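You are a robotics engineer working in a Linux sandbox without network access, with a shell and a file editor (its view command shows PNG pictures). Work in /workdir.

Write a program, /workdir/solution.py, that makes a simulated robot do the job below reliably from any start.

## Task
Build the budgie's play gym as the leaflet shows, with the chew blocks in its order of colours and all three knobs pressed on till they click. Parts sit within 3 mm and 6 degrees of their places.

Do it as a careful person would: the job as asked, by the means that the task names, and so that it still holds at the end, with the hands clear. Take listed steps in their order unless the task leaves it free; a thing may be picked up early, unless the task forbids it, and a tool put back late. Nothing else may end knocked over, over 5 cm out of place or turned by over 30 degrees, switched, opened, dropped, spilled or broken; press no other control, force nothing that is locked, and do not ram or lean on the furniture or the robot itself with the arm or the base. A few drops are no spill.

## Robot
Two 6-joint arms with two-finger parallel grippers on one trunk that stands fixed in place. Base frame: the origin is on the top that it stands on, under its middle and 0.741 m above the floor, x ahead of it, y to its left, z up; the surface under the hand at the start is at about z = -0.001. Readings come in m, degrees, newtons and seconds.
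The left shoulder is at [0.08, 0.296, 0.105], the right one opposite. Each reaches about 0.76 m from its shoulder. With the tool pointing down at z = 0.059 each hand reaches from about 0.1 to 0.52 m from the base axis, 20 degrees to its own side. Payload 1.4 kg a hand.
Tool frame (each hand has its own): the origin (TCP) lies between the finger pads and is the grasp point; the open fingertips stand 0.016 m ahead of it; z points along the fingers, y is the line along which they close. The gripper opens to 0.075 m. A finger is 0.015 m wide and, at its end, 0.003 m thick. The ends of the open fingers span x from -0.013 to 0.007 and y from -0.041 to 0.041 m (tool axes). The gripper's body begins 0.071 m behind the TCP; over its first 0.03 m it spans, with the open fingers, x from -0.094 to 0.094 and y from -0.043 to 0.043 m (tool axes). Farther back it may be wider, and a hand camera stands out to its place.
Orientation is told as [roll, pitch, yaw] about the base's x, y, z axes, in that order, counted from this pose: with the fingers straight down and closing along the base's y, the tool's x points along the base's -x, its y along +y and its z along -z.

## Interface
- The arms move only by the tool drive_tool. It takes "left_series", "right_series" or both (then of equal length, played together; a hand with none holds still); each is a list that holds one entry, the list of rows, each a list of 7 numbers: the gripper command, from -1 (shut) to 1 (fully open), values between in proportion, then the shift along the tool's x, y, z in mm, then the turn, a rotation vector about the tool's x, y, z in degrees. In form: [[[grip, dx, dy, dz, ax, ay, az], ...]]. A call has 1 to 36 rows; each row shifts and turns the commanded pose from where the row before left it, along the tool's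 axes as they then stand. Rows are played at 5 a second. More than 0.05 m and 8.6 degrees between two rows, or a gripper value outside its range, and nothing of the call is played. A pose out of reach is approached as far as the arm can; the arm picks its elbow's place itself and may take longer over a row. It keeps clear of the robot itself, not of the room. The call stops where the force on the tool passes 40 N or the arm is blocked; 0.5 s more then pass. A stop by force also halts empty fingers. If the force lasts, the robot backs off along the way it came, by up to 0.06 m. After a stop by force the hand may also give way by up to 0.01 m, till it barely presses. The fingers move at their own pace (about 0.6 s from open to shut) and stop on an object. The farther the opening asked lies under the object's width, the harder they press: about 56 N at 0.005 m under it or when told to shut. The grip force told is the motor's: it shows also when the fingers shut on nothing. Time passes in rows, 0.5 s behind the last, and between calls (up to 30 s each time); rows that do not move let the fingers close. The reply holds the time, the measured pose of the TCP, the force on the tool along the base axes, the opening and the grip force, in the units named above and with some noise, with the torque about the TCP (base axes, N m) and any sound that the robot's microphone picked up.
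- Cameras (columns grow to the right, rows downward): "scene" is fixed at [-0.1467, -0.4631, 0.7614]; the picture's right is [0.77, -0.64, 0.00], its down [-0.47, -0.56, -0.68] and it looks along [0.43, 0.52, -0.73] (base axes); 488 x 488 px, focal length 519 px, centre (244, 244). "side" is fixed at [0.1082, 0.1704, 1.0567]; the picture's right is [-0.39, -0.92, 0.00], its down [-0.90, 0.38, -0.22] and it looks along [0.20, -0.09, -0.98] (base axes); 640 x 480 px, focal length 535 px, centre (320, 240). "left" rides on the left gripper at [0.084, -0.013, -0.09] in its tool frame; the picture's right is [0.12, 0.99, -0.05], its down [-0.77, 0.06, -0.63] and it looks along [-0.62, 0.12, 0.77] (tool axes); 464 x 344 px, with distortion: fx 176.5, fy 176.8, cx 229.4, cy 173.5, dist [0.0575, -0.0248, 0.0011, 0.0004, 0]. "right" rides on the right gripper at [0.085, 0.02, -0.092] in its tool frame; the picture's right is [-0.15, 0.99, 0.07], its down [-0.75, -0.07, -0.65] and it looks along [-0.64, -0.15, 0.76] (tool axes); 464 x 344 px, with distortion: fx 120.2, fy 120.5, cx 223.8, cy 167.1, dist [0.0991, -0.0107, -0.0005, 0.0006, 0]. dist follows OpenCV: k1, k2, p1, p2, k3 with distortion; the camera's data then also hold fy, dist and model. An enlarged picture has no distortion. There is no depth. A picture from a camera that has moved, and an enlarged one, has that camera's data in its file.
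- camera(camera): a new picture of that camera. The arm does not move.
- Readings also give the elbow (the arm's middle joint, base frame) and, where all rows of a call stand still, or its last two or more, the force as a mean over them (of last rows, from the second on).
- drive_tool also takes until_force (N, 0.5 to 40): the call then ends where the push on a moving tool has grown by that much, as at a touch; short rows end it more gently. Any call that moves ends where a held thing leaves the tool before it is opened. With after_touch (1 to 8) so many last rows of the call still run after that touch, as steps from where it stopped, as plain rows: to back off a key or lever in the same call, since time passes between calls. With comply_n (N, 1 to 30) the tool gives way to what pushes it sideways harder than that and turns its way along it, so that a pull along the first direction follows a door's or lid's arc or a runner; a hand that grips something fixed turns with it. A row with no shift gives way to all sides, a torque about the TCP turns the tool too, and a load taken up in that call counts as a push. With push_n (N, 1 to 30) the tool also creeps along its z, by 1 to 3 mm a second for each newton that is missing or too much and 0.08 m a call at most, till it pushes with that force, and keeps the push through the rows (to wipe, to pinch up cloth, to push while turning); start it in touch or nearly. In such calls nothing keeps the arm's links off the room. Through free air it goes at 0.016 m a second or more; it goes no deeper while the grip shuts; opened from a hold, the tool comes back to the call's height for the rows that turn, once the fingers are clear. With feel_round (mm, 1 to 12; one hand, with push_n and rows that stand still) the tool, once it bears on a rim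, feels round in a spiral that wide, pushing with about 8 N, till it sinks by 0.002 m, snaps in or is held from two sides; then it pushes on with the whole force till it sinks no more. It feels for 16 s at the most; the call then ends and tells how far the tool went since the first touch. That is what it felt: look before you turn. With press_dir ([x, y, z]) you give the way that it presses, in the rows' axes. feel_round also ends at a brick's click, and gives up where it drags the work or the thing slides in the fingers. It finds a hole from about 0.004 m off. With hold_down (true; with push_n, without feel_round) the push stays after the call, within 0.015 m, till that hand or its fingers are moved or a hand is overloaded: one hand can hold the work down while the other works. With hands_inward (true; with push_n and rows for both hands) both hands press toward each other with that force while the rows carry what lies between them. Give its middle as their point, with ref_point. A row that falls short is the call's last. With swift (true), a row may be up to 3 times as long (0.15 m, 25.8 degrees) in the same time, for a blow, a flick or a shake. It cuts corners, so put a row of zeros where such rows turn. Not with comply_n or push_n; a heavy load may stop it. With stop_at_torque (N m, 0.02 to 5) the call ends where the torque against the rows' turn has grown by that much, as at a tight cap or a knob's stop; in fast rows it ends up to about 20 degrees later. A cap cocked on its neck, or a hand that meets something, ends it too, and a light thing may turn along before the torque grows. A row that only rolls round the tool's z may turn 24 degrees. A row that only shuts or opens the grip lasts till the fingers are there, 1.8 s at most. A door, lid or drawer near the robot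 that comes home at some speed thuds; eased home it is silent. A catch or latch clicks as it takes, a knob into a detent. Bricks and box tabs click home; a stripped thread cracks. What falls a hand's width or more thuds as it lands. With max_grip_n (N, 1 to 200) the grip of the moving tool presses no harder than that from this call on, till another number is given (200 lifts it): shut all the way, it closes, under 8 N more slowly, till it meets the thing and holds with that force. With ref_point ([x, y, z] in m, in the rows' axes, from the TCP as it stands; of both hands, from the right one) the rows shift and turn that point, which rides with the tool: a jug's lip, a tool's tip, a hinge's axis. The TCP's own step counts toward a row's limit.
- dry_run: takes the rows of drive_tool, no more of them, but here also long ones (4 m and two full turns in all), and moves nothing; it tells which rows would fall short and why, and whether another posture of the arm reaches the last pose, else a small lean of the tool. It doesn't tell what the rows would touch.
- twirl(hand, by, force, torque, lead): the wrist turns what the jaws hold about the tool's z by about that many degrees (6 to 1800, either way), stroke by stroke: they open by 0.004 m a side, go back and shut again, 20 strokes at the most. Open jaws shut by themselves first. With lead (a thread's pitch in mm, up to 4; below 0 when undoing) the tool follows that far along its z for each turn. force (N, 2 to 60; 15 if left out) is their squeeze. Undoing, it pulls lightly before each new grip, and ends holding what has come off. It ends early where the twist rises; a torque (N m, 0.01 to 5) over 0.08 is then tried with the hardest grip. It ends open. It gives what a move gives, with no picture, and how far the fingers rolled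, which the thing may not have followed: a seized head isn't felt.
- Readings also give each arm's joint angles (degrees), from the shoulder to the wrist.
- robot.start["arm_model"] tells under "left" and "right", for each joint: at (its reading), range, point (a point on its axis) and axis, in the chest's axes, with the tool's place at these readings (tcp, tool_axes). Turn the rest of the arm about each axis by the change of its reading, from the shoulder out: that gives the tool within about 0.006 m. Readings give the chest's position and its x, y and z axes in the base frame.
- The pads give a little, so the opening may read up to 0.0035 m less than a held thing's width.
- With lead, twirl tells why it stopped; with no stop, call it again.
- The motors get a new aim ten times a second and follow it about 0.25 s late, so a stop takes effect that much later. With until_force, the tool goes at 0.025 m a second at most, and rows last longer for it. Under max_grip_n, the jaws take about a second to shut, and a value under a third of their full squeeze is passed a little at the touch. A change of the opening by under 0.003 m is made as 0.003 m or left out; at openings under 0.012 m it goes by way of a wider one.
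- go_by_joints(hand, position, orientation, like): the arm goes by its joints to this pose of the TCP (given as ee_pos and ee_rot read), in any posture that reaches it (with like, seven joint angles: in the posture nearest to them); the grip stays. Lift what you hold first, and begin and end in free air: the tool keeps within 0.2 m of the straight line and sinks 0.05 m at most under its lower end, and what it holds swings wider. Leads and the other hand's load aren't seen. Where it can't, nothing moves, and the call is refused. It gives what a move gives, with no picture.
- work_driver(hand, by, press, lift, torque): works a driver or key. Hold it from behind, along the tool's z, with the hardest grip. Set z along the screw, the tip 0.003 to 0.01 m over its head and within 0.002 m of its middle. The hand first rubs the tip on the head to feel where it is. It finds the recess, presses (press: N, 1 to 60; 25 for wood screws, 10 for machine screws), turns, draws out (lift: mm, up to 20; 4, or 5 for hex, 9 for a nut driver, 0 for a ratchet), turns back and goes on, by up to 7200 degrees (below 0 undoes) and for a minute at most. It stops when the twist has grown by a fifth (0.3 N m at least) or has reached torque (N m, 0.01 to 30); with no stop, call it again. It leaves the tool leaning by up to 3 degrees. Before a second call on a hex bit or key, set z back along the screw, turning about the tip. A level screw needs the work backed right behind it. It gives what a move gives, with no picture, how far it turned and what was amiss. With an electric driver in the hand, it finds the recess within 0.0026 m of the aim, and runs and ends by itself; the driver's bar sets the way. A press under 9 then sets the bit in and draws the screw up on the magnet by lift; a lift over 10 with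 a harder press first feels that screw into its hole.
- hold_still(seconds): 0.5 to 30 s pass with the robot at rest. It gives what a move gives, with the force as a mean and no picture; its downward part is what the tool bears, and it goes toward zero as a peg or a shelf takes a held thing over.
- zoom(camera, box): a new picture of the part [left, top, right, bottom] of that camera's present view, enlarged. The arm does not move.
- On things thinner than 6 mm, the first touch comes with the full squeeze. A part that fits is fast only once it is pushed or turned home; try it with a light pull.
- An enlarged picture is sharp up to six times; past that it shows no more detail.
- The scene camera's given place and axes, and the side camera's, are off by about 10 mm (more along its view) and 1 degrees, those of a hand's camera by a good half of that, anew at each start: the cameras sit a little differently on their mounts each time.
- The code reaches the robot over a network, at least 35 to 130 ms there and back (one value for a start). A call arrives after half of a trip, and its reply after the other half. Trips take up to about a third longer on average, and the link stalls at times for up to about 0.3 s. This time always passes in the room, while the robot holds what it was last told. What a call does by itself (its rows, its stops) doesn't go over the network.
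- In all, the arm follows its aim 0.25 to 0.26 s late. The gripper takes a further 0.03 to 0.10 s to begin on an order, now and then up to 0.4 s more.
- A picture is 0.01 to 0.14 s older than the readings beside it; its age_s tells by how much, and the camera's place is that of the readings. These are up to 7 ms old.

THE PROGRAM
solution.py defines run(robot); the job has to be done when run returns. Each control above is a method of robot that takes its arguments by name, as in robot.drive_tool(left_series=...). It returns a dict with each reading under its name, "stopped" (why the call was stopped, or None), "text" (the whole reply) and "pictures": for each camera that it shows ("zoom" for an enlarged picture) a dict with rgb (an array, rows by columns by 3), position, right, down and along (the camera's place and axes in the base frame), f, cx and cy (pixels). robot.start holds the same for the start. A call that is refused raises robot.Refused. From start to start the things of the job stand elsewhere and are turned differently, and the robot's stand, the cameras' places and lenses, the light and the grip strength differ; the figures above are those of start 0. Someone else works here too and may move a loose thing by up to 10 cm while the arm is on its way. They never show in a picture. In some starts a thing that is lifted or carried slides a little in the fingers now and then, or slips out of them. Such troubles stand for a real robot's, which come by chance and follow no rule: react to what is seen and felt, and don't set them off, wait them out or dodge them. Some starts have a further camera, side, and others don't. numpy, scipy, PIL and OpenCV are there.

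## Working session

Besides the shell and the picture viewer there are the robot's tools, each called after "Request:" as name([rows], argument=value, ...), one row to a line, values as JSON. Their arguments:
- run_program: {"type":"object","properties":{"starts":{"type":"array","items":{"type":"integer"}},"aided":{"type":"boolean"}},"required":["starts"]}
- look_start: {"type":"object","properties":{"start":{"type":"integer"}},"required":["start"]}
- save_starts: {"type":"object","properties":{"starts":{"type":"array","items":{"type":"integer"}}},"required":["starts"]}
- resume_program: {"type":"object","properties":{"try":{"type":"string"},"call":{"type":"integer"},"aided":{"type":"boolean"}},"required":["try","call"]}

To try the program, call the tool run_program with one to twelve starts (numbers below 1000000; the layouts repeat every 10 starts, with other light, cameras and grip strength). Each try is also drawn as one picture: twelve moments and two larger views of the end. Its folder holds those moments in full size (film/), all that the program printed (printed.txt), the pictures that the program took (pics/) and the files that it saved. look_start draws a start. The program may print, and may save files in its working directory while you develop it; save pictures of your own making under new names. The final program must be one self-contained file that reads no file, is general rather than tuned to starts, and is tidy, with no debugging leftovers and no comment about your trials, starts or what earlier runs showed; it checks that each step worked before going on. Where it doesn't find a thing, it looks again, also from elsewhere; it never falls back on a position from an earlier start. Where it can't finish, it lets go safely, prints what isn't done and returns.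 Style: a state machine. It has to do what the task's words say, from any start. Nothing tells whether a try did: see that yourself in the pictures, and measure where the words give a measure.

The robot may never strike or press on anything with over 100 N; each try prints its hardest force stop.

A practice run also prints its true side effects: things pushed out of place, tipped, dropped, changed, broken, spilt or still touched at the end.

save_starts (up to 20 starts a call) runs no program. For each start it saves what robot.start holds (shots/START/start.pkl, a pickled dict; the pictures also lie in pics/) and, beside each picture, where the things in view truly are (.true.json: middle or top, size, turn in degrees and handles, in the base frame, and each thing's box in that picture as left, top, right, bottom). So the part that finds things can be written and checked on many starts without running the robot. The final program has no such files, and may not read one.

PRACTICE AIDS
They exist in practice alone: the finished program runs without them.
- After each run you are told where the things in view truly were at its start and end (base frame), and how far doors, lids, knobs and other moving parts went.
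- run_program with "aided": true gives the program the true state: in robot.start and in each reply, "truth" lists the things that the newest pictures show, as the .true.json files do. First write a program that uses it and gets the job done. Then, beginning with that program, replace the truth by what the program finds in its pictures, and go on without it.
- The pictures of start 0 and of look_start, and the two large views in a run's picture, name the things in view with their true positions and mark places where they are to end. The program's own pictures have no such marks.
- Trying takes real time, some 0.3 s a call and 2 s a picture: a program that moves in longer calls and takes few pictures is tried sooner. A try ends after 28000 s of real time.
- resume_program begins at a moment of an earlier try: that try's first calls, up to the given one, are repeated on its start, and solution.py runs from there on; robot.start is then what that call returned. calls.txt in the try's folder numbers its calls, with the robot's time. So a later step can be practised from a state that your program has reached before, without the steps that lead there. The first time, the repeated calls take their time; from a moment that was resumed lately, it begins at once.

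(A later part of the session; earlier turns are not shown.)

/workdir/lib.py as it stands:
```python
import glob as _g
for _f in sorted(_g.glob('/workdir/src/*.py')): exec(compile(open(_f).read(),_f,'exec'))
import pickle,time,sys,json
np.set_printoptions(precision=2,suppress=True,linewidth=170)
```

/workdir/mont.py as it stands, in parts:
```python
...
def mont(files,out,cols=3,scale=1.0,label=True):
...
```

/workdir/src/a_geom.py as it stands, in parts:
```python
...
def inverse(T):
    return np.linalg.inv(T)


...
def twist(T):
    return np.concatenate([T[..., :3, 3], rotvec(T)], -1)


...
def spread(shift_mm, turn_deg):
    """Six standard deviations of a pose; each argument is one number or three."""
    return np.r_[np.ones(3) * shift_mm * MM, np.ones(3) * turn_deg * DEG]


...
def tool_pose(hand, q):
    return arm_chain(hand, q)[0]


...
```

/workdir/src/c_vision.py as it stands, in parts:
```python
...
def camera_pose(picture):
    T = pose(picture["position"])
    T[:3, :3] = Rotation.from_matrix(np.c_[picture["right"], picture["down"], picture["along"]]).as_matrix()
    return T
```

```bash
cd /workdir && cat src/d_rig.py src/e_arm.py; cat solution.py
```

```text
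# ---------------------------------------------------------------- calibration

FIXED_CAMERAS = ("scene", "side")
ARM_ERRORS = np.r_[spread(2, 0.3), spread(1.5, 0.3), np.full(6, 2 * DEG), np.array([0.1, 0.1, 0.1, 1, 1.5, 1]) * DEG,
                   np.array([0.1, 0.1, 0.1, 0.3, 0.5, 0.3]) * DEG]


class Rig:
    """The errors of the arms' readings and of the cameras' places, the table's height and the kit's size,
    as far as sightings of the board tell them."""

    SPREADS = {"left": ARM_ERRORS, "right": ARM_ERRORS, "scene": spread([10, 10, 20], 1), "side": spread([10, 10, 20], 1),
               "scale": [0.05], "board": [1, 1, 0.008, 10]}

    def __init__(self):
        self.known = {name: np.zeros(len(values)) for name, values in self.SPREADS.items()}
        self.sightings = {}

    @property
    def scale(self):
        return 1 + self.known["scale"][0]

    @property
    def table(self):
        return self.known["board"][2] - 0.003

    @property
    def board(self):
        x, y, _, yaw = self.known["board"]
        return pose((x, y, self.table), yaw * Z)

    def true_pose(self, camera, told):
        """Where a tool is, given its joints' readings, or a fixed camera, given its stated pose."""
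        errors = self.known[camera].reshape(-1, 6)
        if camera in FIXED_CAMERAS:
            return told @ pose(*errors.reshape(2, 3))
        foot, tool, zero, bend, play = errors
        load = weight_torques(camera, told)
        joints = told + zero + bend * load + play * np.tanh(load / 0.03)
        return pose(foot[:3], foot[3:]) @ tool_pose(camera, joints) @ pose(tool[:3], tool[3:])

    def readings(self, hand, q, rounds=3):
        """What the joints read when they truly stand at q."""
        told = q
        for _ in range(rounds):
            told = told + wrap(q - joints_for(hand, self.true_pose(hand, told)))
        return told

    def add(self, camera, told, frame, board, covariance):
        """Notes that the board lay at `board` as seen from the tool or fixed camera at `frame`."""
        if not self.sightings:
            self.known["board"] = np.r_[board[:2, 3], 0, np.arctan2(board[1, 0], board[0, 0])]
        seen = inverse(frame) @ board
        weight = inverse(np.linalg.cholesky(covariance + leeway(0.5, 0.12) ** 2))
        self.sightings.setdefault(camera, []).append((told, seen, weight, self.scale))

    def solve(self, eyes):
        """Fits all errors to the sightings; `eyes` tells where each camera sits on its frame."""
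        spreads = np.concatenate(list(self.SPREADS.values()))
        cuts = np.cumsum([len(values) for values in self.SPREADS.values()])[:-1]
        stacks = {camera: [np.array(column) for column in zip(*rows)] for camera, rows in self.sightings.items()}

        def misses(x):
            self.known = dict(zip(self.SPREADS, np.split(x * spreads, cuts)))
            parts = [x]
            for camera, (told, seen, weight, scale) in stacks.items():
                seen = seen.copy()
                seen[:, :3, 3] = eyes[camera] + (seen[:, :3, 3] - eyes[camera]) * (self.scale / scale)[:, None]
                miss = twist(seen @ inverse(self.board) @ self.true_pose(camera, told))
                miss = np.einsum("nij,nj->ni", weight, miss)
                parts.append((miss / (1 + (miss ** 2).sum(1, keepdims=True) / 25) ** 0.3).ravel())
            return np.concatenate(parts)

        start = np.concatenate(list(self.known.values())) / spreads
        misses(least_squares(misses, start, x_scale="jac", max_nfev=12).x)


# ---------------------------------------------------------------- moving an arm

WIDE_OPEN = 0.075
ROW_TIME = 0.2


class Setback(Exception):
    """Something did not go as planned; the state machine takes stock and tries again."""


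class Arm:
    """One arm. Its poses and joint angles are true ones, unless they are called readings or commands."""

    def __init__(self, robot, hand, rig):
        self.robot, self.hand, self.rig = robot, hand, rig
        self.note(robot.start)
        self.command, self.opening = self.reading, WIDE_OPEN
        self.told_mount = inverse(tool_pose(hand, self.reading)) @ camera_pose(robot.start["pictures"][hand])
        self.mount = self.told_mount
        self.drag, self.sag = np.array([0.3, 0.25, 0.25, 0.65, 0.6, 0.7]) * DEG, np.zeros(6)
        self.held, self.hold = None, None

    def note(self, reply):
        T = pose(reply[f"{self.hand}_ee_pos"])
        T[:3, :3] = Rotation.from_euler("xyz", reply[f"{self.hand}_ee_rot"], degrees=True).as_matrix() * [-1, 1, -1]
        self.reading, self.width, self.reply = joints_for(self.hand, T), reply[f"{self.hand}_width"], reply

    @property
    def T(self):
        return self.rig.true_pose(self.hand, self.reading)

    @property
    def q(self):
        return joints_for(self.hand, self.T)

    def gripper(self, T):
        """The fingers, then the rest of the gripper, with the tool at T."""
        return [Body("gripper", shapes[side], T @ pose(side * self.width / 2 * Y), margin=0.7 * MM)
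                for shapes in (FINGERS, SLIDES) for side in (1, -1)] + [Body("gripper", PALM, T, margin=3 * MM)]

    def bodies(self):
        T, points, axes = arm_chain(self.hand, self.q)
        limbs = [Body("arm", limb, frame_from(points[k], axes[1], unit(points[k + 1] - points[k]))) for k, limb in enumerate(LIMBS, 1)]
        return self.gripper(T) + limbs + [Body("camera", CAMERA, T @ self.mount)]

    def balls(self, q, width, laden=False):
        """Centres and radii of balls that fill the hand, its load and the forearm, and their distances from the upper arm."""
        T, points, _ = arm_chain(self.hand, q)
        own = np.vstack([HAND_BALLS, [*apply(self.mount, -0.013 * Z), 0.024, 0]])
        if laden and self.held:
            own = np.vstack([own, np.pad(apply(self.hold, self.held.shape.skin), ((0, 0), (0, 2)))])
        centres = apply(T, own[:, :3]) + T[:, None, :3, 1] * (np.reshape(width, (-1, 1)) * own[:, 4])[..., None]
        shoulder, upper = points[:, 1:2], points[:, 2:3] - points[:, 1:2]
        along = np.clip(((centres - shoulder) * upper).sum(-1, keepdims=True) / UPPER_ARM ** 2, 0, 1)
        apart = norm(centres - shoulder - along * upper) - 0.05
        forearm = points[:, 2:3] + np.linspace(0, 1, 6)[:, None] * (points[:, 3:4] - points[:, 2:3])
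        return (np.concatenate([centres, forearm, points[:, 4:5]], 1), np.r_[own[:, 3], np.full(7, 0.05)],
                np.pad(apart, ((0, 0), (0, 7)), constant_values=1))

    def play(self, commands, **options):
        """Sends one row for each set of commanded joint angles."""
        poses = tool_pose(self.hand, np.vstack([self.command, commands]))
        rows = np.c_[np.full(len(poses) - 1, 2 * self.opening / WIDE_OPEN - 1), twist(inverse(poses[:-1]) @ poses[1:]) / spread(1, 1)]
        for first in range(0, len(rows), 36):
            self.note(self.robot.drive_tool(**{f"{self.hand}_series": [rows[first:first + 36].tolist()]}, **options))
            self.command = commands[:first + 36][-1]
            if self.held:
                self.held.T = self.T @ self.hold
            if self.reply["stopped"] or "out of reach" in self.reply["text"]:
                self.command = self.reading
                raise Setback(self.reply["stopped"] or "a pose was out of reach")

    def slack(self, readings, ways):
        """How far the commands must lead the readings to overcome the joints' friction."""
        return self.sag + ways * (self.drag + 0.13 * DEG * np.abs(weight_torques(self.hand, readings)))

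    def commands_for(self, path):
        """Commands that take the joints along a path, and the way in which each joint moves last (0 if it stays)."""
        readings = self.rig.readings(self.hand, path)
        turning, way, ways = self.reading, np.zeros(6), []
        for reading in readings:
            way = np.where(np.abs(reading - turning) > 0.1 * DEG, np.sign(reading - turning), way)
            turning = np.where((reading - turning) * way > 0, reading, turning)
            ways.append(way)
        ways = np.array(ways)
        return np.where(ways != 0, readings + self.slack(readings, ways), self.command), way

    def follow(self, path, **options):
        """Moves through free air along a path of joint angles, and learns the joints' friction from where they stop."""
        before = self.reading
        commands, way = self.commands_for(path)
        self.play(np.vstack([commands, commands[-1]]), **options)
        miss = (self.command - self.reading - self.slack(self.reading, way)) * (np.abs(self.reading - before) > 1.5 * DEG)
        miss = np.clip(miss, -0.6 * DEG, 0.6 * DEG)
        self.sag, self.drag = self.sag + 0.15 * miss, np.maximum(self.drag + 0.15 * way * miss, 0)

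    def paced(self, path, speed):
        """Picks rows from a fine path so that the tool speeds up and slows down gently."""
        poses = tool_pose(self.hand, path)
        steps = twist(inverse(poses[:-1]) @ poses[1:])
        marks = np.r_[0, np.cumsum(np.maximum(norm(steps[:, :3]), 0.35 * norm(steps[:, 3:])) + 1e-9)]
        count = int(np.ceil(marks[-1] / (speed * ROW_TIME) + 1.7))
        strides = np.minimum(np.minimum(np.arange(1, count + 1) / 2, (np.arange(count, 0, -1) - 0.5) / 2.5), 1)
        return np.stack([np.interp(np.cumsum(strides) / strides.sum() * marks[-1], marks, joint) for joint in path.T], 1)

    def line(self, *poses):
        """A fine path of joint angles from here through the poses."""
        legs = [between(a, b, np.linspace(0, 1, 12)) for a, b in zip((self.T, *poses), poses)]
        return joints_for(self.hand, np.concatenate(legs))

    def glide(self, *poses, speed=0.06):
        self.follow(self.paced(self.line(*poses), speed))

    def settle(self, T, point=np.zeros(3), within=1.0 * MM, tries=3):
        """Corrects till a point of the tool is where it would be with the tool at T."""
        for _ in range(tries):
            if norm(apply(self.T, point) - apply(T, point)).max() < within:
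                return
            self.glide(T)

    def grip(self, opening):
        self.opening = float(np.clip(opening, 0, WIDE_OPEN))
        self.play(self.command[None])
exec(open('/workdir/lib.py').read())
def run(robot):
    rig=Rig();out=[]
    for h in HANDS:
        a=Arm(robot,h,rig);T0=tool_pose(h,a.command);rng=np.random.default_rng(1)
        q=rng.uniform(JOINT_LOW,JOINT_HIGH,(60000,6));q[:,4]*=.6;q[:,1]=rng.uniform(-.7,1.3,len(q));T=tool_pose(h,q)
        q=q[(T[:,2,2]<-.3)&(T[:,2,3]>0)&(T[:,2,3]<.3)&(np.abs(joints_for(h,T)-q).max(1)<.01)&(np.abs(q[:,0])<1.9)]
        c,r,ap=a.balls(q,.075)
        foot=(ARM_FOOT.distance(c-ARM_BASE[h])-r).min(1);pole=(POLE.distance(c)-r).min(1);up=(ap-r).min(1)
        D=np.c_[foot,pole,up];ok=(c[...,2]-r).min(1)>0
        for k in range(3):
            idx=np.flatnonzero(ok&(D.argmin(1)==k)&(D[:,k]>-.02)&(D[:,k]<.07))[:130]
            for i in idx:
                d=twist(inverse(T0)@tool_pose(h,q[i]))/spread(1,1)
                t=robot.dry_run(**{h+'_series':[[[1,*d.tolist()]]]})['text']
                out.append((h,k,q[i],D[i],t))
    pickle.dump(out,open('out.pkl','wb'))
```

```bash
cd /workdir && cat > /tmp/an.py <<'E'
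exec(open('/workdir/lib.py').read())
import re,collections
out=pickle.load(open('runs/010_start124/out.pkl','rb'))
print(len(out))
c=collections.Counter(re.sub(r'[-\d.]+','#',t)[:200] for h,k,q,D,t in out)
for t,n in c.most_common(12): print(n,t)
for k in range(3):
    for lo in np.arange(-.02,.07,.01):
        r=[('every row is in reach' in t) for h,kk,q,D,t in out if kk==k and lo<=D[k]<lo+.01]
        print(k,round(lo,2),len(r),sum(r))
E
python3 /tmp/an.py; cat dev0.py | head -80; cat devv.py mont.py
```

```text
780
555 every row is in reach
39 left hand would fall short: row # (row #: joint # at its end (# is at the shoulder); short by # m and # degrees; another posture of the arm reaches the last pose)
34 right hand would fall short: row # (row #: joint # at its end (# is at the shoulder); short by # m and # degrees; another posture of the arm reaches the last pose)
33 left hand would fall short: row # (row #: the arm would meet the robot's body; short by # m and # degrees; another posture of the arm reaches the last pose)
24 left hand would fall short: row # (row #: the arm would meet the robot's body; short by # m and # degrees; no clear posture reaches the last pose from here; it does with the tool turned by [#, #, #] d
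21 right hand would fall short: row # (row #: the arm would meet the robot's body; short by # m and # degrees; no clear posture reaches the last pose from here; it does with the tool turned by [#, #, #] 
11 left hand would fall short: row # (row #: the arm would meet the robot's body; short by # m and # degrees; no clear posture reaches the last pose from here)
10 right hand would fall short: row # (row #: the arm would meet the robot's body; short by # m and # degrees; another posture of the arm reaches the last pose)
9 right hand would fall short: row # (row #: the arm would meet the robot's body; short by # m and # degrees; no clear posture reaches the last pose from here)
8 left hand would fall short: row # (row #: the arm would meet the other arm; short by # m and # degrees; no clear posture reaches the last pose from here)
8 left hand would fall short: row # (row #: the arm would meet the other arm; short by # m and # degrees; no clear posture reaches the last pose from here; it does with the tool turned by [#, #, #] degr
8 right hand would fall short: row # (row #: joint # at its end (# is at the shoulder); short by # m and # degrees; no clear posture reaches the last pose from here; it does with the tool turned by [#, 
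0 -0.02 11 2
0 -0.01 8 3
0 0.0 12 5
0 0.01 21 11
0 0.02 27 20
0 0.03 34 29
0 0.04 51 50
0 0.05 42 40
0 0.06 54 52
1 -0.02 39 15
1 -0.01 31 12
1 0.0 39 22
1 0.01 27 17
1 0.02 27 14
1 0.03 27 19
1 0.04 24 16
1 0.05 19 13
1 0.06 27 20
2 -0.02 29 8
2 -0.01 31 13
2 0.0 35 28
2 0.01 28 24
2 0.02 35 28
2 0.03 27 26
2 0.04 24 22
2 0.05 20 18
2 0.06 31 28
exec(open('/workdir/src/a_geom.py').read())
import pickle
DOWN=np.diag([-1.,1,-1])
def read_pose(r,h):
    T=np.eye(4);T[:3,:3]=Rotation.from_euler('xyz',r[h+'_ee_rot'],degrees=True).as_matrix()@DOWN;T[:3,3]=r[h+'_ee_pos'];return T
class A:
    def __init__(s,robot,h):
        s.robot=robot;s.h=h;s.r=robot.start;s.cmd=read_pose(s.r,h);s.g=1
    def T(s): return read_pose(s.r,s.h)
    def q(s): return joints_for(s.h,s.T())
    def qc(s): return joints_for(s.h,s.cmd)
    def play(s,Ts,**k):
        rows=[]
        for T in Ts:
            D=inverse(s.cmd)@T;s.cmd=T
            rows.append([s.g,*map(float,D[:3,3]/MM),*map(float,rotvec(D)/DEG)])
        for i in range(0,len(rows),36):
            s.r=s.robot.drive_tool(**{s.h+'_series':[rows[i:i+36]]},**k)
            if s.r['stopped']: print('STOP',s.r['stopped'])
        return s.r
    def goq(s,q,hold=2):
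        q0=s.qc()
        for n in range(1,200):
            Ts=tool_pose(s.h,q0+(q-q0)*np.linspace(0,1,n+1)[:,None])
            D=inverse(Ts[:-1])@Ts[1:]
            if norm(D[:,:3,3]).max()<0.04 and norm(rotvec(D)).max()<8*DEG: break
        return s.play(list(Ts[1:])+[Ts[-1]]*hold)
    def go(s,T,**k):
        q=joints_for(s.h,T); assert joint_room(q)>0,q/DEG
        return s.goq(q,**k)
    def grip(s,w):
        s.g=w/0.0375-1; return s.play([s.cmd])
def polar(h,az,r,z,tilt,roll=0,side=0):
    b=ARM_BASE[h]*[1,1,0]
    return pose(b,Z*az*DEG)@pose([r,0,z],Y*(180-tilt)*DEG)@spin(X,side*DEG)@spin(Z,roll*DEG)
def campose(p):
    T=np.eye(4);T[:3,:3]=np.c_[p['right'],p['down'],p['along']];T[:3,3]=p['position'];return T
def proj(p,P):
    Pc=apply(inverse(campose(p)),np.atleast_2d(P))
    K=np.array([[p['f'],0,p['cx']],[0,p.get('fy',p['f']),p['cy']],[0,0,1]])
    return cv2.projectPoints(Pc,np.zeros(3),np.zeros(3),K,np.array(p.get('dist',np.zeros(5)),float))[0][:,0]
def zoomat(robot,cam,p,P,pad=0):
    uv=proj(p,P);H,W=p['rgb'].shape[:2]
    lo=np.clip(uv.min(0)-pad,0,[W-20,H-20]);hi=np.clip(uv.max(0)+pad,lo+20,[W,H])
    return robot.zoom(camera=cam,box=[int(v) for v in(*lo,*hi)])['pictures']['zoom']
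for f in ('a_geom','b_shapes','c_vision'): exec(open(f'/workdir/src/{f}.py').read())
import pickle,time
from mont import mont
np.set_printoptions(precision=2,suppress=True,linewidth=170)
def campose(p):
    T=np.eye(4);T[:3,:3]=Rotation.from_matrix(np.c_[p['right'],p['down'],p['along']]).as_matrix();T[:3,3]=p['position'];return T
def draw(view,bodies,others=(),S=1):
    im=cv2.resize(view.rgb[:,:,::-1].copy(),None,fx=S,fy=S,interpolation=2)
    for b in bodies:
        l=outline(view,b,others,count=200)
        for p,r in zip((l.pixels+.5)*S-.5,l.rim): cv2.circle(im,tuple(np.rint(p*8).astype(int)),5,(255,255,0) if r else (255,0,255),-1,cv2.LINE_AA,3)
    return im
import inspect
from scipy.spatial import cKDTree
def fitparams(fn,s,items,names=None,iters=8,P=None,stages=(.05,.02,0),psig=2.0,damp=1):
    """items: list of (pairs, links, others); bodies whose .fn is fn get the new shape"""
    P0={k:v.default for k,v in inspect.signature(fn).parameters.items()};P0.update(P or {});P=dict(P0)
    names=names or list(P)
    for it in range(iters):
        sh=Shape(fn(**P),s);alts=[Shape(fn(**{**P,n:P[n]+0.1}),s) for n in names]
        H=np.eye(len(names))/psig**2;g=np.zeros(len(names));shares=[]
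        for pairs,links,others in items:
            for v,b in pairs:
                if getattr(b,'fn',None) is fn: b.shape=sh
            fit=Fit(pairs,links,others,stages=stages[:-1] if it<iters-3 else stages)
            Jp,ep=fit.priors();A=[np.c_[Jp,np.zeros((len(Jp),len(names)))]];E=[ep]
            for view,body,line,found,clar,noise,reach in fit.matches:
                px,J=fit.slopes(view,body,line);e=((found-px)*line.normals).sum(1)
                w=np.sqrt(clar/(1+(e/(.5*reach))**2)**2/noise**2*.15)
                K=np.zeros((len(e),len(names)))
                if body.shape is sh:
                    shares.append(fit.share(body))
                    def near(shape):
                        d=line.points[:,None]-shape.start[None]
                        _,idx=cKDTree(shape.start+shape.run/2).query(line.points,40)
                        d=line.points[:,None]-shape.start[idx];r=shape.run[idx]
                        t=np.clip((d*r).sum(2)/np.maximum((r*r).sum(2),1e-14),0,1);c=shape.start[idx]+t[...,None]*r
                        return c[np.arange(len(c)),norm(c-line.points[:,None]).argmin(1)]
                    for k,a in enumerate(alts):
                        K[:,k]=((view.project(apply(body.T,near(a)))-px)*line.normals).sum(1)/0.1
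                A.append(np.c_[J,K]*w[:,None]);E.append(e*w)
            A=np.vstack(A);E=np.concatenate(E);n=len(Jp);M=A.T@A;r=A.T@E
            S=M[n:,:n]@np.linalg.inv(M[:n,:n]);H+=M[n:,n:]-S@M[:n,n:];g+=r[n:]-S@r[:n]
        d=np.linalg.solve(H,g)
        for n,x in zip(names,d): P[n]+=float(np.clip(x,-2,2))*damp
        for n in names:
            if n.startswith(('bevel','edge')): P[n]=max(P[n],.15)
    sd=np.sqrt(np.diag(np.linalg.inv(H)))
    print(fn.__name__,'share %.2f min %.2f n %d'%(np.mean(shares),np.min(shares),len(shares)),', '.join('%s=%.2f(%.2f)'%(n,P[n],e) for n,e in zip(names,sd)))
    return P
import sys,cv2,numpy as np
def mont(files,out,cols=3,scale=1.0,label=True):
    ims=[cv2.imread(f) if isinstance(f,str) else f for f in files]
    ims=[cv2.resize(i,None,fx=scale,fy=scale,interpolation=cv2.INTER_CUBIC if scale>1 else cv2.INTER_AREA) for i in ims]
    h=max(i.shape[0] for i in ims);w=max(i.shape[1] for i in ims)
    rows=(len(ims)+cols-1)//cols
    M=np.zeros((rows*h,cols*w,3),np.uint8)
    for k,i in enumerate(ims):
        r,c=divmod(k,cols)
        M[r*h:r*h+i.shape[0],c*w:c*w+i.shape[1]]=i
        if label and isinstance(files[k],str): cv2.putText(M,files[k][-34:],(c*w+3,r*h+12),0,0.42,(0,255,255),1)
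    cv2.imwrite(out,M)
if __name__=='__main__':
    mont(sys.argv[4:],sys.argv[1],int(sys.argv[2]),float(sys.argv[3]))
```

View /workdir/start0/pics/000_scene.png

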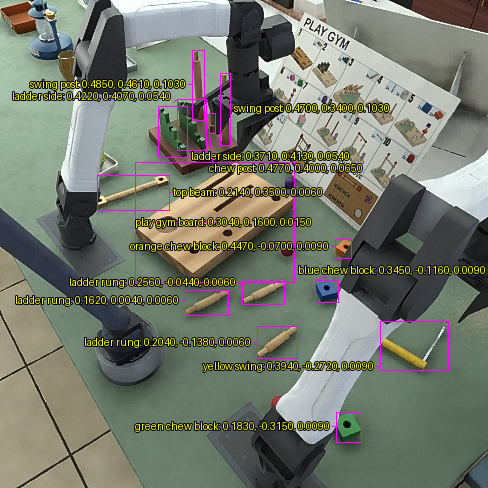

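```bash
cd /workdir && cat > /tmp/an.py <<'E'
exec(open('/workdir/lib.py').read())
import re,collections
out=pickle.load(open('runs/010_start124/out.pkl','rb'))
for k in range(3):
    for lo in np.arange(-.02,.07,.01):
        r=[("robot's body" in t or 'itself' in t, 'no clear posture' in t and "robot's body" in t) for h,kk,q,D,t in out if kk==k and lo<=D[k]<lo+.01]
        print(k,round(lo,2),len(r),np.sum(r,0))
for h,k,q,D,t in out:
    if "robot's body" in t and D[k]>.025: print(h,k,q/DEG,D*1e3,re.findall(r'short by ([\d.]+) m and ([\d.]+)',t))
E
python3 /tmp/an.py
```

```text
0 -0.02 11 [8 8]
0 -0.01 8 [4 3]
0 0.0 12 [6 2]
0 0.01 21 [9 7]
0 0.02 27 [7 4]
0 0.03 34 [3 0]
0 0.04 51 [0 0]
0 0.05 42 [0 0]
0 0.06 54 [0 0]
1 -0.02 39 [14  6]
1 -0.01 31 [7 2]
1 0.0 39 [3 0]
1 0.01 27 [0 0]
1 0.02 27 [4 1]
1 0.03 27 [2 1]
1 0.04 24 [0 0]
1 0.05 19 [2 0]
1 0.06 27 [0 0]
2 -0.02 29 [17 16]
2 -0.01 31 [13 11]
2 0.0 35 [5 2]
2 0.01 28 [3 2]
2 0.02 35 [1 0]
2 0.03 27 [0 0]
2 0.04 24 [0 0]
2 0.05 20 [0 0]
2 0.06 31 [0 0]
left 0 [ 93.27  -6.15 146.07  60.    36.74 -76.51] [ 25.86 207.48  26.41] [('0.008', '13.0')]
left 0 [ 97.29  11.49 125.23  76.95  -6.81  54.65] [ 38.35 263.96  42.66] [('0.07', '14.0')]
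left 0 [-42.82 -16.33 151.36  54.94  47.14 -82.75] [27.44 28.28 29.15] [('0.207', '30.0')]
left 1 [-62.53 -34.6  143.55  22.81  -3.24 -25.79] [71.49 57.18 80.01] [('0.211', '29.0')]
left 1 [-68.42  -3.52 140.26 -22.61  27.98  52.97] [ 66.31  34.49 209.17] [('0.315', '78.0')]
left 1 [-70.97  22.52 115.61 -12.41  44.32  50.55] [ 98.57  55.55 257.4 ] [('0.414', '91.0')]
left 1 [-78.79  60.87  38.69  41.07  34.38  25.02] [146.67  37.76 235.55] [('0.123', '19.0')]
right 0 [-83.86 -38.69 156.17   3.46  36.4    8.68] [29.52 82.07 76.57] [('0.172', '44.0')]
right 0 [ 93.27  -6.15 146.07  60.    36.74 -76.51] [25.86 26.64 26.41] [('0.029', '20.0')]
right 0 [-91.53 -20.85 142.98  54.74  21.14 -60.65] [ 30.25 154.37  37.76] [('0.15', '12.0')]
right 0 [-42.82 -16.33 151.36  54.94  47.14 -82.75] [ 27.44 182.6   29.15] [('0.023', '4.0')]
right 0 [107.51 -27.14 152.32  39.02 -46.76  40.57] [37.47 41.5  57.53] [('0.25', '41.0')]
```

```bash
cd /workdir && cat > /tmp/an.py <<'E'
exec(open('/workdir/lib.py').read())
from mont import mont
ims=[]
for n in range(120,130):
    st,views,log=pickle.load(open(f'runs/009_start{n}/out.pkl','rb'))
    if n==120:
        print([(v['cam'],v['name'],v['zoom']['rgb'].shape) for v in views])
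        for v in views:
            if v['cam']=='scene' or v['name']=='finger':
                z=v['zoom'];p=st['pictures'][v['cam']]
                print({k:z[k] for k in z if k!='rgb'})
                if v['cam']=='scene':print({k:p[k] for k in p if k!='rgb'})
                else: print(twist(inverse(tool_pose(v['cam'],v['q'][v['cam']] if isinstance(v['q'],dict) else v['q']))@camera_pose(z))/spread(1,1))
        print(st['truth'][:3] if isinstance(st['truth'],list) else str(st['truth'])[:900])
    for v in views:
        if v['cam']=='scene': ims.append(cv2.resize(v['zoom']['rgb'][:,:,::-1],(488,488),interpolation=cv2.INTER_AREA));break
mont(ims,'v/a.png',4,1)
E
python3 /tmp/an.py | cut -c1-900
```

```text
[('left', 'far', (348, 464, 3)), ('left', 'far', (348, 464, 3)), ('left', 'far', (348, 464, 3)), ('left', 'near', (348, 464, 3)), ('left', 'near', (348, 464, 3)), ('left', 'near', (348, 464, 3)), ('left', 'near', (348, 464, 3)), ('left', 'finger', (348, 464, 3)), ('left', 'finger', (348, 464, 3)), ('left', 'finger', (348, 464, 3)), ('right', 'far', (348, 464, 3)), ('right', 'far', (348, 464, 3)), ('right', 'far', (348, 464, 3)), ('right', 'near', (348, 464, 3)), ('right', 'near', (348, 464, 3)), ('right', 'near', (348, 464, 3)), ('right', 'near', (348, 464, 3)), ('right', 'finger', (348, 464, 3)), ('right', 'finger', (348, 464, 3)), ('right', 'finger', (348, 464, 3)), ('scene', 'fixed', (488, 488, 3)), ('side', 'fixed', (480, 640, 3))]
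{'position': array([0.18, 0.32, 0.24]), 'right': array([-0.53,  0.85,  0.07]), 'down': array([0.76, 0.44, 0.48]), 'along': array([ 0.38,  0.3 , -0.88]), 'f': 322.9, 'cx': 244.9, 'cy': 150.1, 'age_s': 0.101}
[ 78.99 -20.77 -89.93 -35.44 -26.49  73.46]
{'position': array([0.18, 0.32, 0.24]), 'right': array([-0.53,  0.85,  0.07]), 'down': array([0.76, 0.44, 0.48]), 'along': array([ 0.38,  0.3 , -0.88]), 'f': 454.3, 'cx': 231.0, 'cy': 137.2, 'age_s': 0.097}
[ 79.05 -20.64 -89.92 -35.43 -26.5   73.46]
{'position': array([0.18, 0.32, 0.24]), 'right': array([-0.53,  0.85,  0.07]), 'down': array([0.76, 0.44, 0.48]), 'along': array([ 0.38,  0.3 , -0.88]), 'f': 494.9, 'cx': 224.5, 'cy': 132.0, 'age_s': 0.089}
[ 79.05 -20.64 -89.92 -35.43 -26.5   73.46]
{'position': array([ 0.17, -0.32,  0.23]), 'right': array([ 0.51,  0.86, -0.  ]), 'down': array([ 0.76, -0.45,  0.47]), 'along': array([ 0.4 , -0.24, -0.88]), 'f': 319.9, 'cx': 244.1, 'cy': 145.1, 'age_s': 0.097}
[ 80.66  15.8  -88.53 -32.84 -34.38  96.27]
{'position': array([ 0.17, -0.32,  0.23]), 'right': array([ 0.51,  0.86, -0.  ]), 'down': array([ 0.76, -0.45,  0.47]), 'along': array([ 0.4 , -0.24, -0.88]), 'f': 445.7, 'cx': 259.0, 'cy': 131.5, 'age_s': 0.08}
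[ 80.66  15.8  -88.53 -32.83 -34.38  96.31]
{'position': array([ 0.17, -0.32,  0.23]), 'right': array([ 0.51,  0.86, -0.  ]), 'down': array([ 0.76, -0.45,  0.47]), 'along': array([ 0.4 , -0.24, -0.88]), 'f': 485.5, 'cx': 265.3, 'cy': 127.6, 'age_s': 0.085}
[ 80.63  15.93 -88.64 -32.83 -34.37  96.33]
{'position': array([0.89, 0.07, 0.83]), 'right': array([0.05, 1.  , 0.  ]), 'down': array([ 0.75, -0.04, -0.66]), 'along': array([-0.66,  0.03, -0.75]), 'f': 385.7, 'cx': 244.0, 'cy': 244.0, 'age_s': 0.102}
{'position': array([0.89, 0.07, 0.83]), 'right': array([0.05, 1.  , 0.  ]), 'down': array([ 0.75, -0.04, -0.66]), 'along': array([-0.66,  0.03, -0.75]), 'f': 385.7, 'cx': 244.0, 'cy': 244.0, 'age_s': 0.108}
[{'name': 'play gym board', 'centre': [0.304, 0.16, 0.015], 'size': [0.285, 0.173, 0.031], 'yaw': -174.0, 'tilt': 0, 'foot_top_z': [-0.001, 0.03]}, {'name': 'swing post', 'centre': [0.485, 0.461, 0.103], 'size': [0.018, 0.018, 0.196], 'yaw': -79.0, 'tilt': 0, 'foot_top_z': [0.006, 0.201]}, {'name': 'swing post', 'centre': [0.47, 0.34, 0.103], 'size': [0.018, 0.018, 0.196], 'yaw': 99.0, 'tilt': 0, 'foot_top_z': [0.006, 0.201]}]
```

View /workdir/v/a.png

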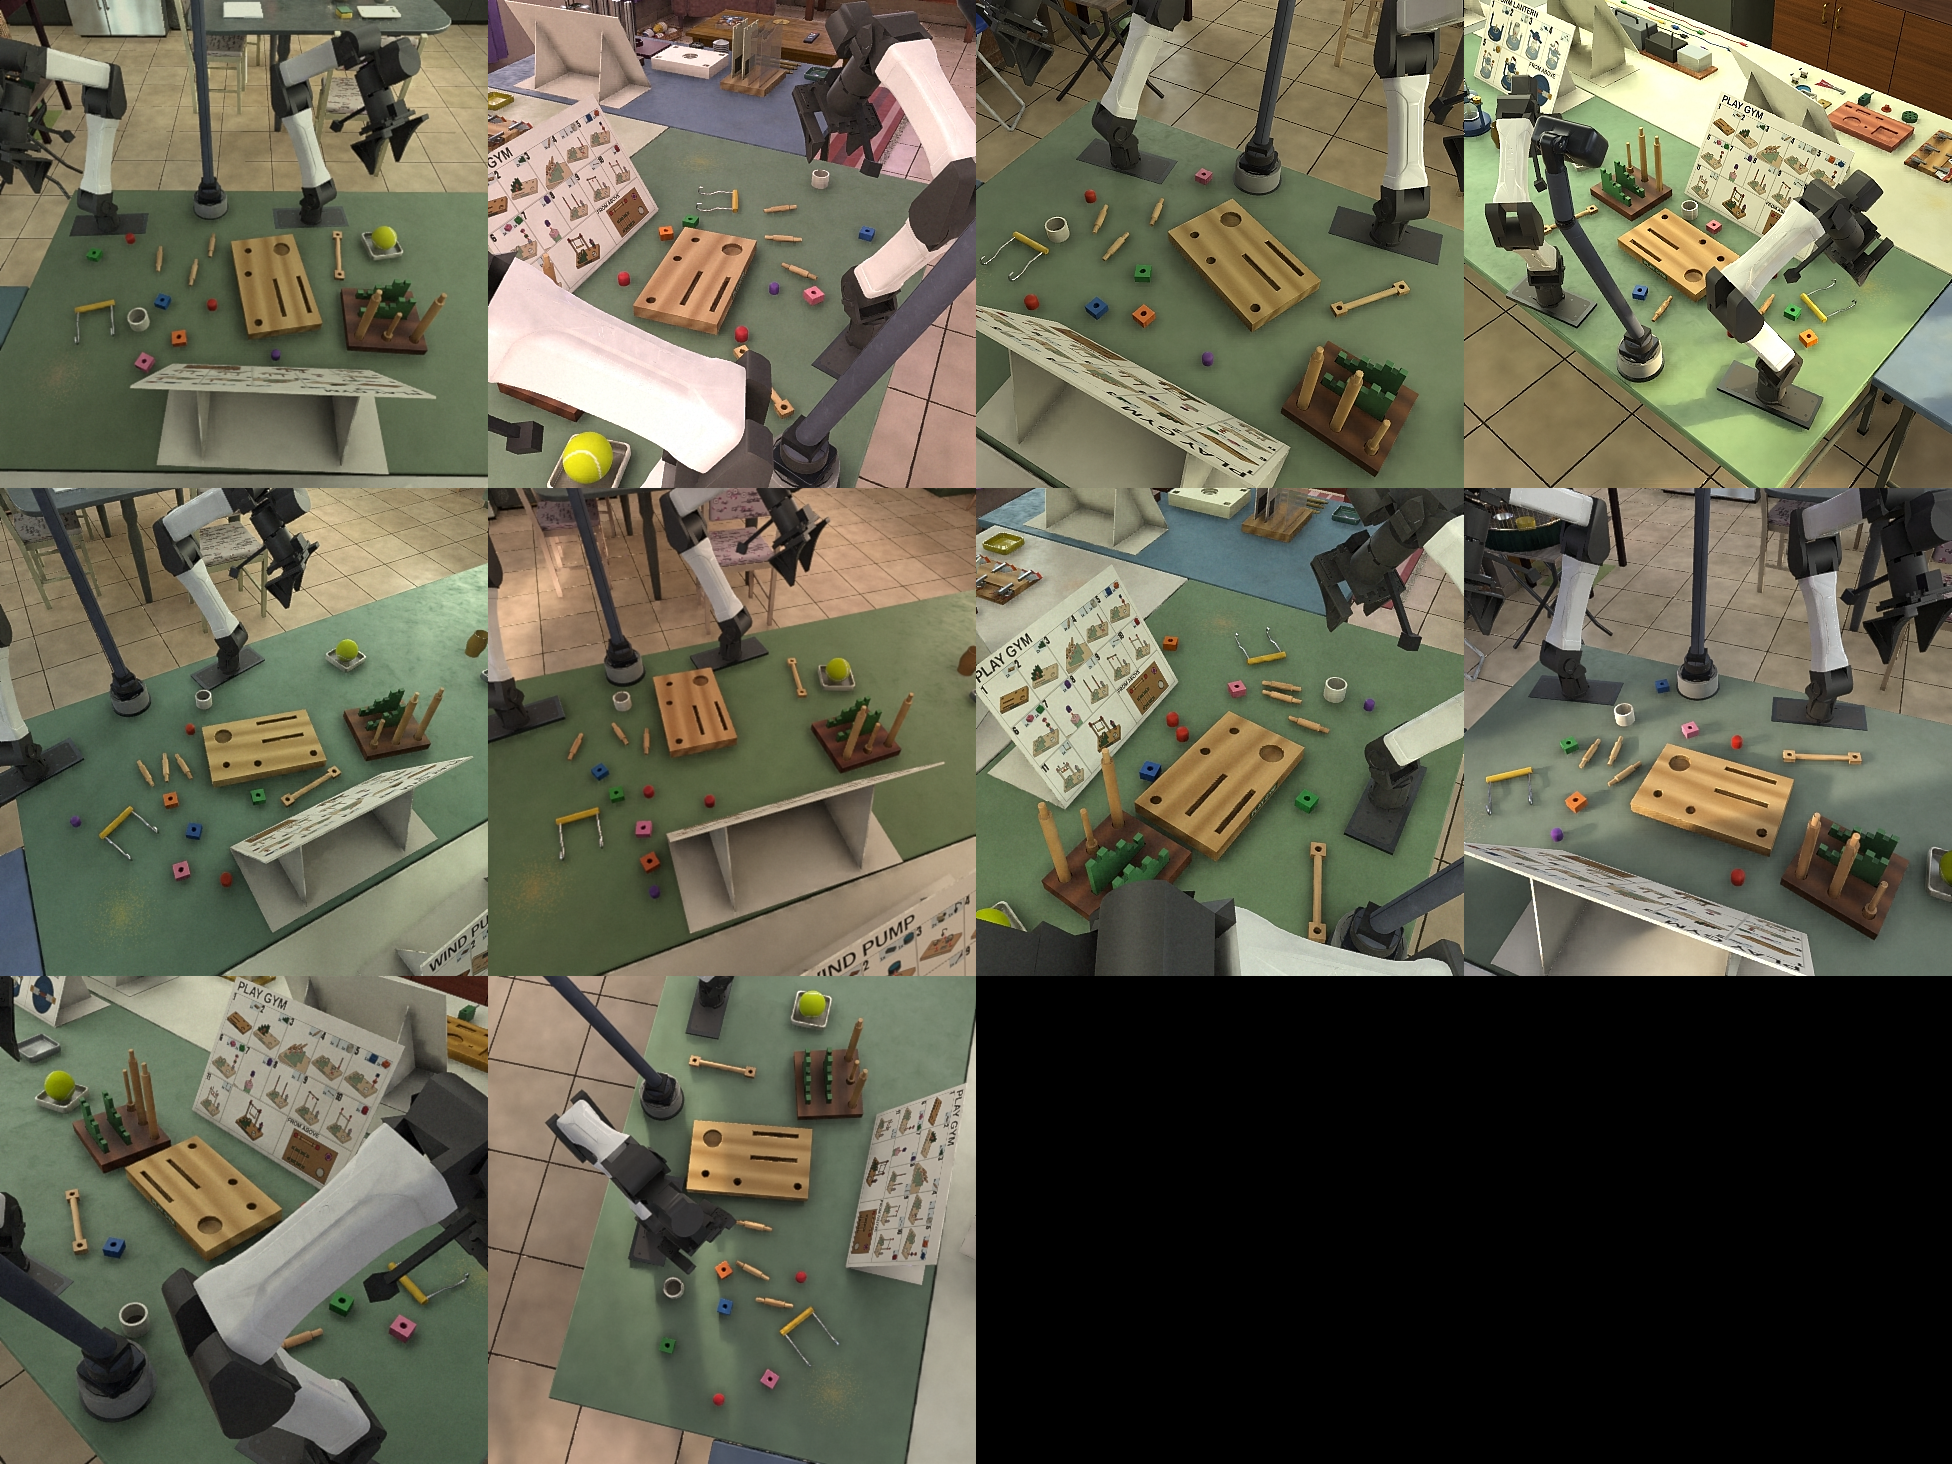

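```bash
cd /workdir && cat > /tmp/an.py <<'E'
exec(open('/workdir/lib.py').read())
from mont import mont
ims=[]
for n in (121,):
    st,views,log=pickle.load(open(f'runs/009_start{n}/out.pkl','rb'))
    print({k:type(v) for k,v in views[0].items()},{k:type(v) for k,v in views[-1].items()})
    for v in views:
        if v['name'] in('far','near') or v['cam']=='side': ims.append(cv2.resize(v['zoom']['rgb'][:,:,::-1],(464,348),interpolation=cv2.INTER_AREA))
mont(ims,'v/a.png',4,1)
import glob,collections
c=collections.Counter()
for f in glob.glob('shots/*/pics/*.true.json'):
    d=json.load(open(f))
    d=d if isinstance(d,list) else d.get('things',d)
    for t in d:
        if abs(t['centre'][0]-.35)<.4 and abs(t['centre'][1])<.8: c[t['name'],t.get('tilt')]+=1
print(c)
E
python3 /tmp/an.py | cut -c1-1500
```

```text
{'cam': <class 'str'>, 'name': <class 'str'>, 'zoom': <class 'dict'>, 'q': <class 'numpy.ndarray'>, 'qc': <class 'numpy.ndarray'>, 'w': <class 'float'>} {'cam': <class 'str'>, 'name': <class 'str'>, 'zoom': <class 'dict'>}
Counter({('ladder rung', 90): 480, ('swing post', 0): 320, ('ladder side', 0): 320, ('play gym board', 0): 160, ('top beam', 0): 160, ('yellow swing', 86): 160, ('chew post', 0): 160, ('blue chew block', 0): 160, ('orange chew block', 0): 160, ('green chew block', 0): 160, ('pink chew block', 0): 160, ('treat cup', 0): 160})
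```

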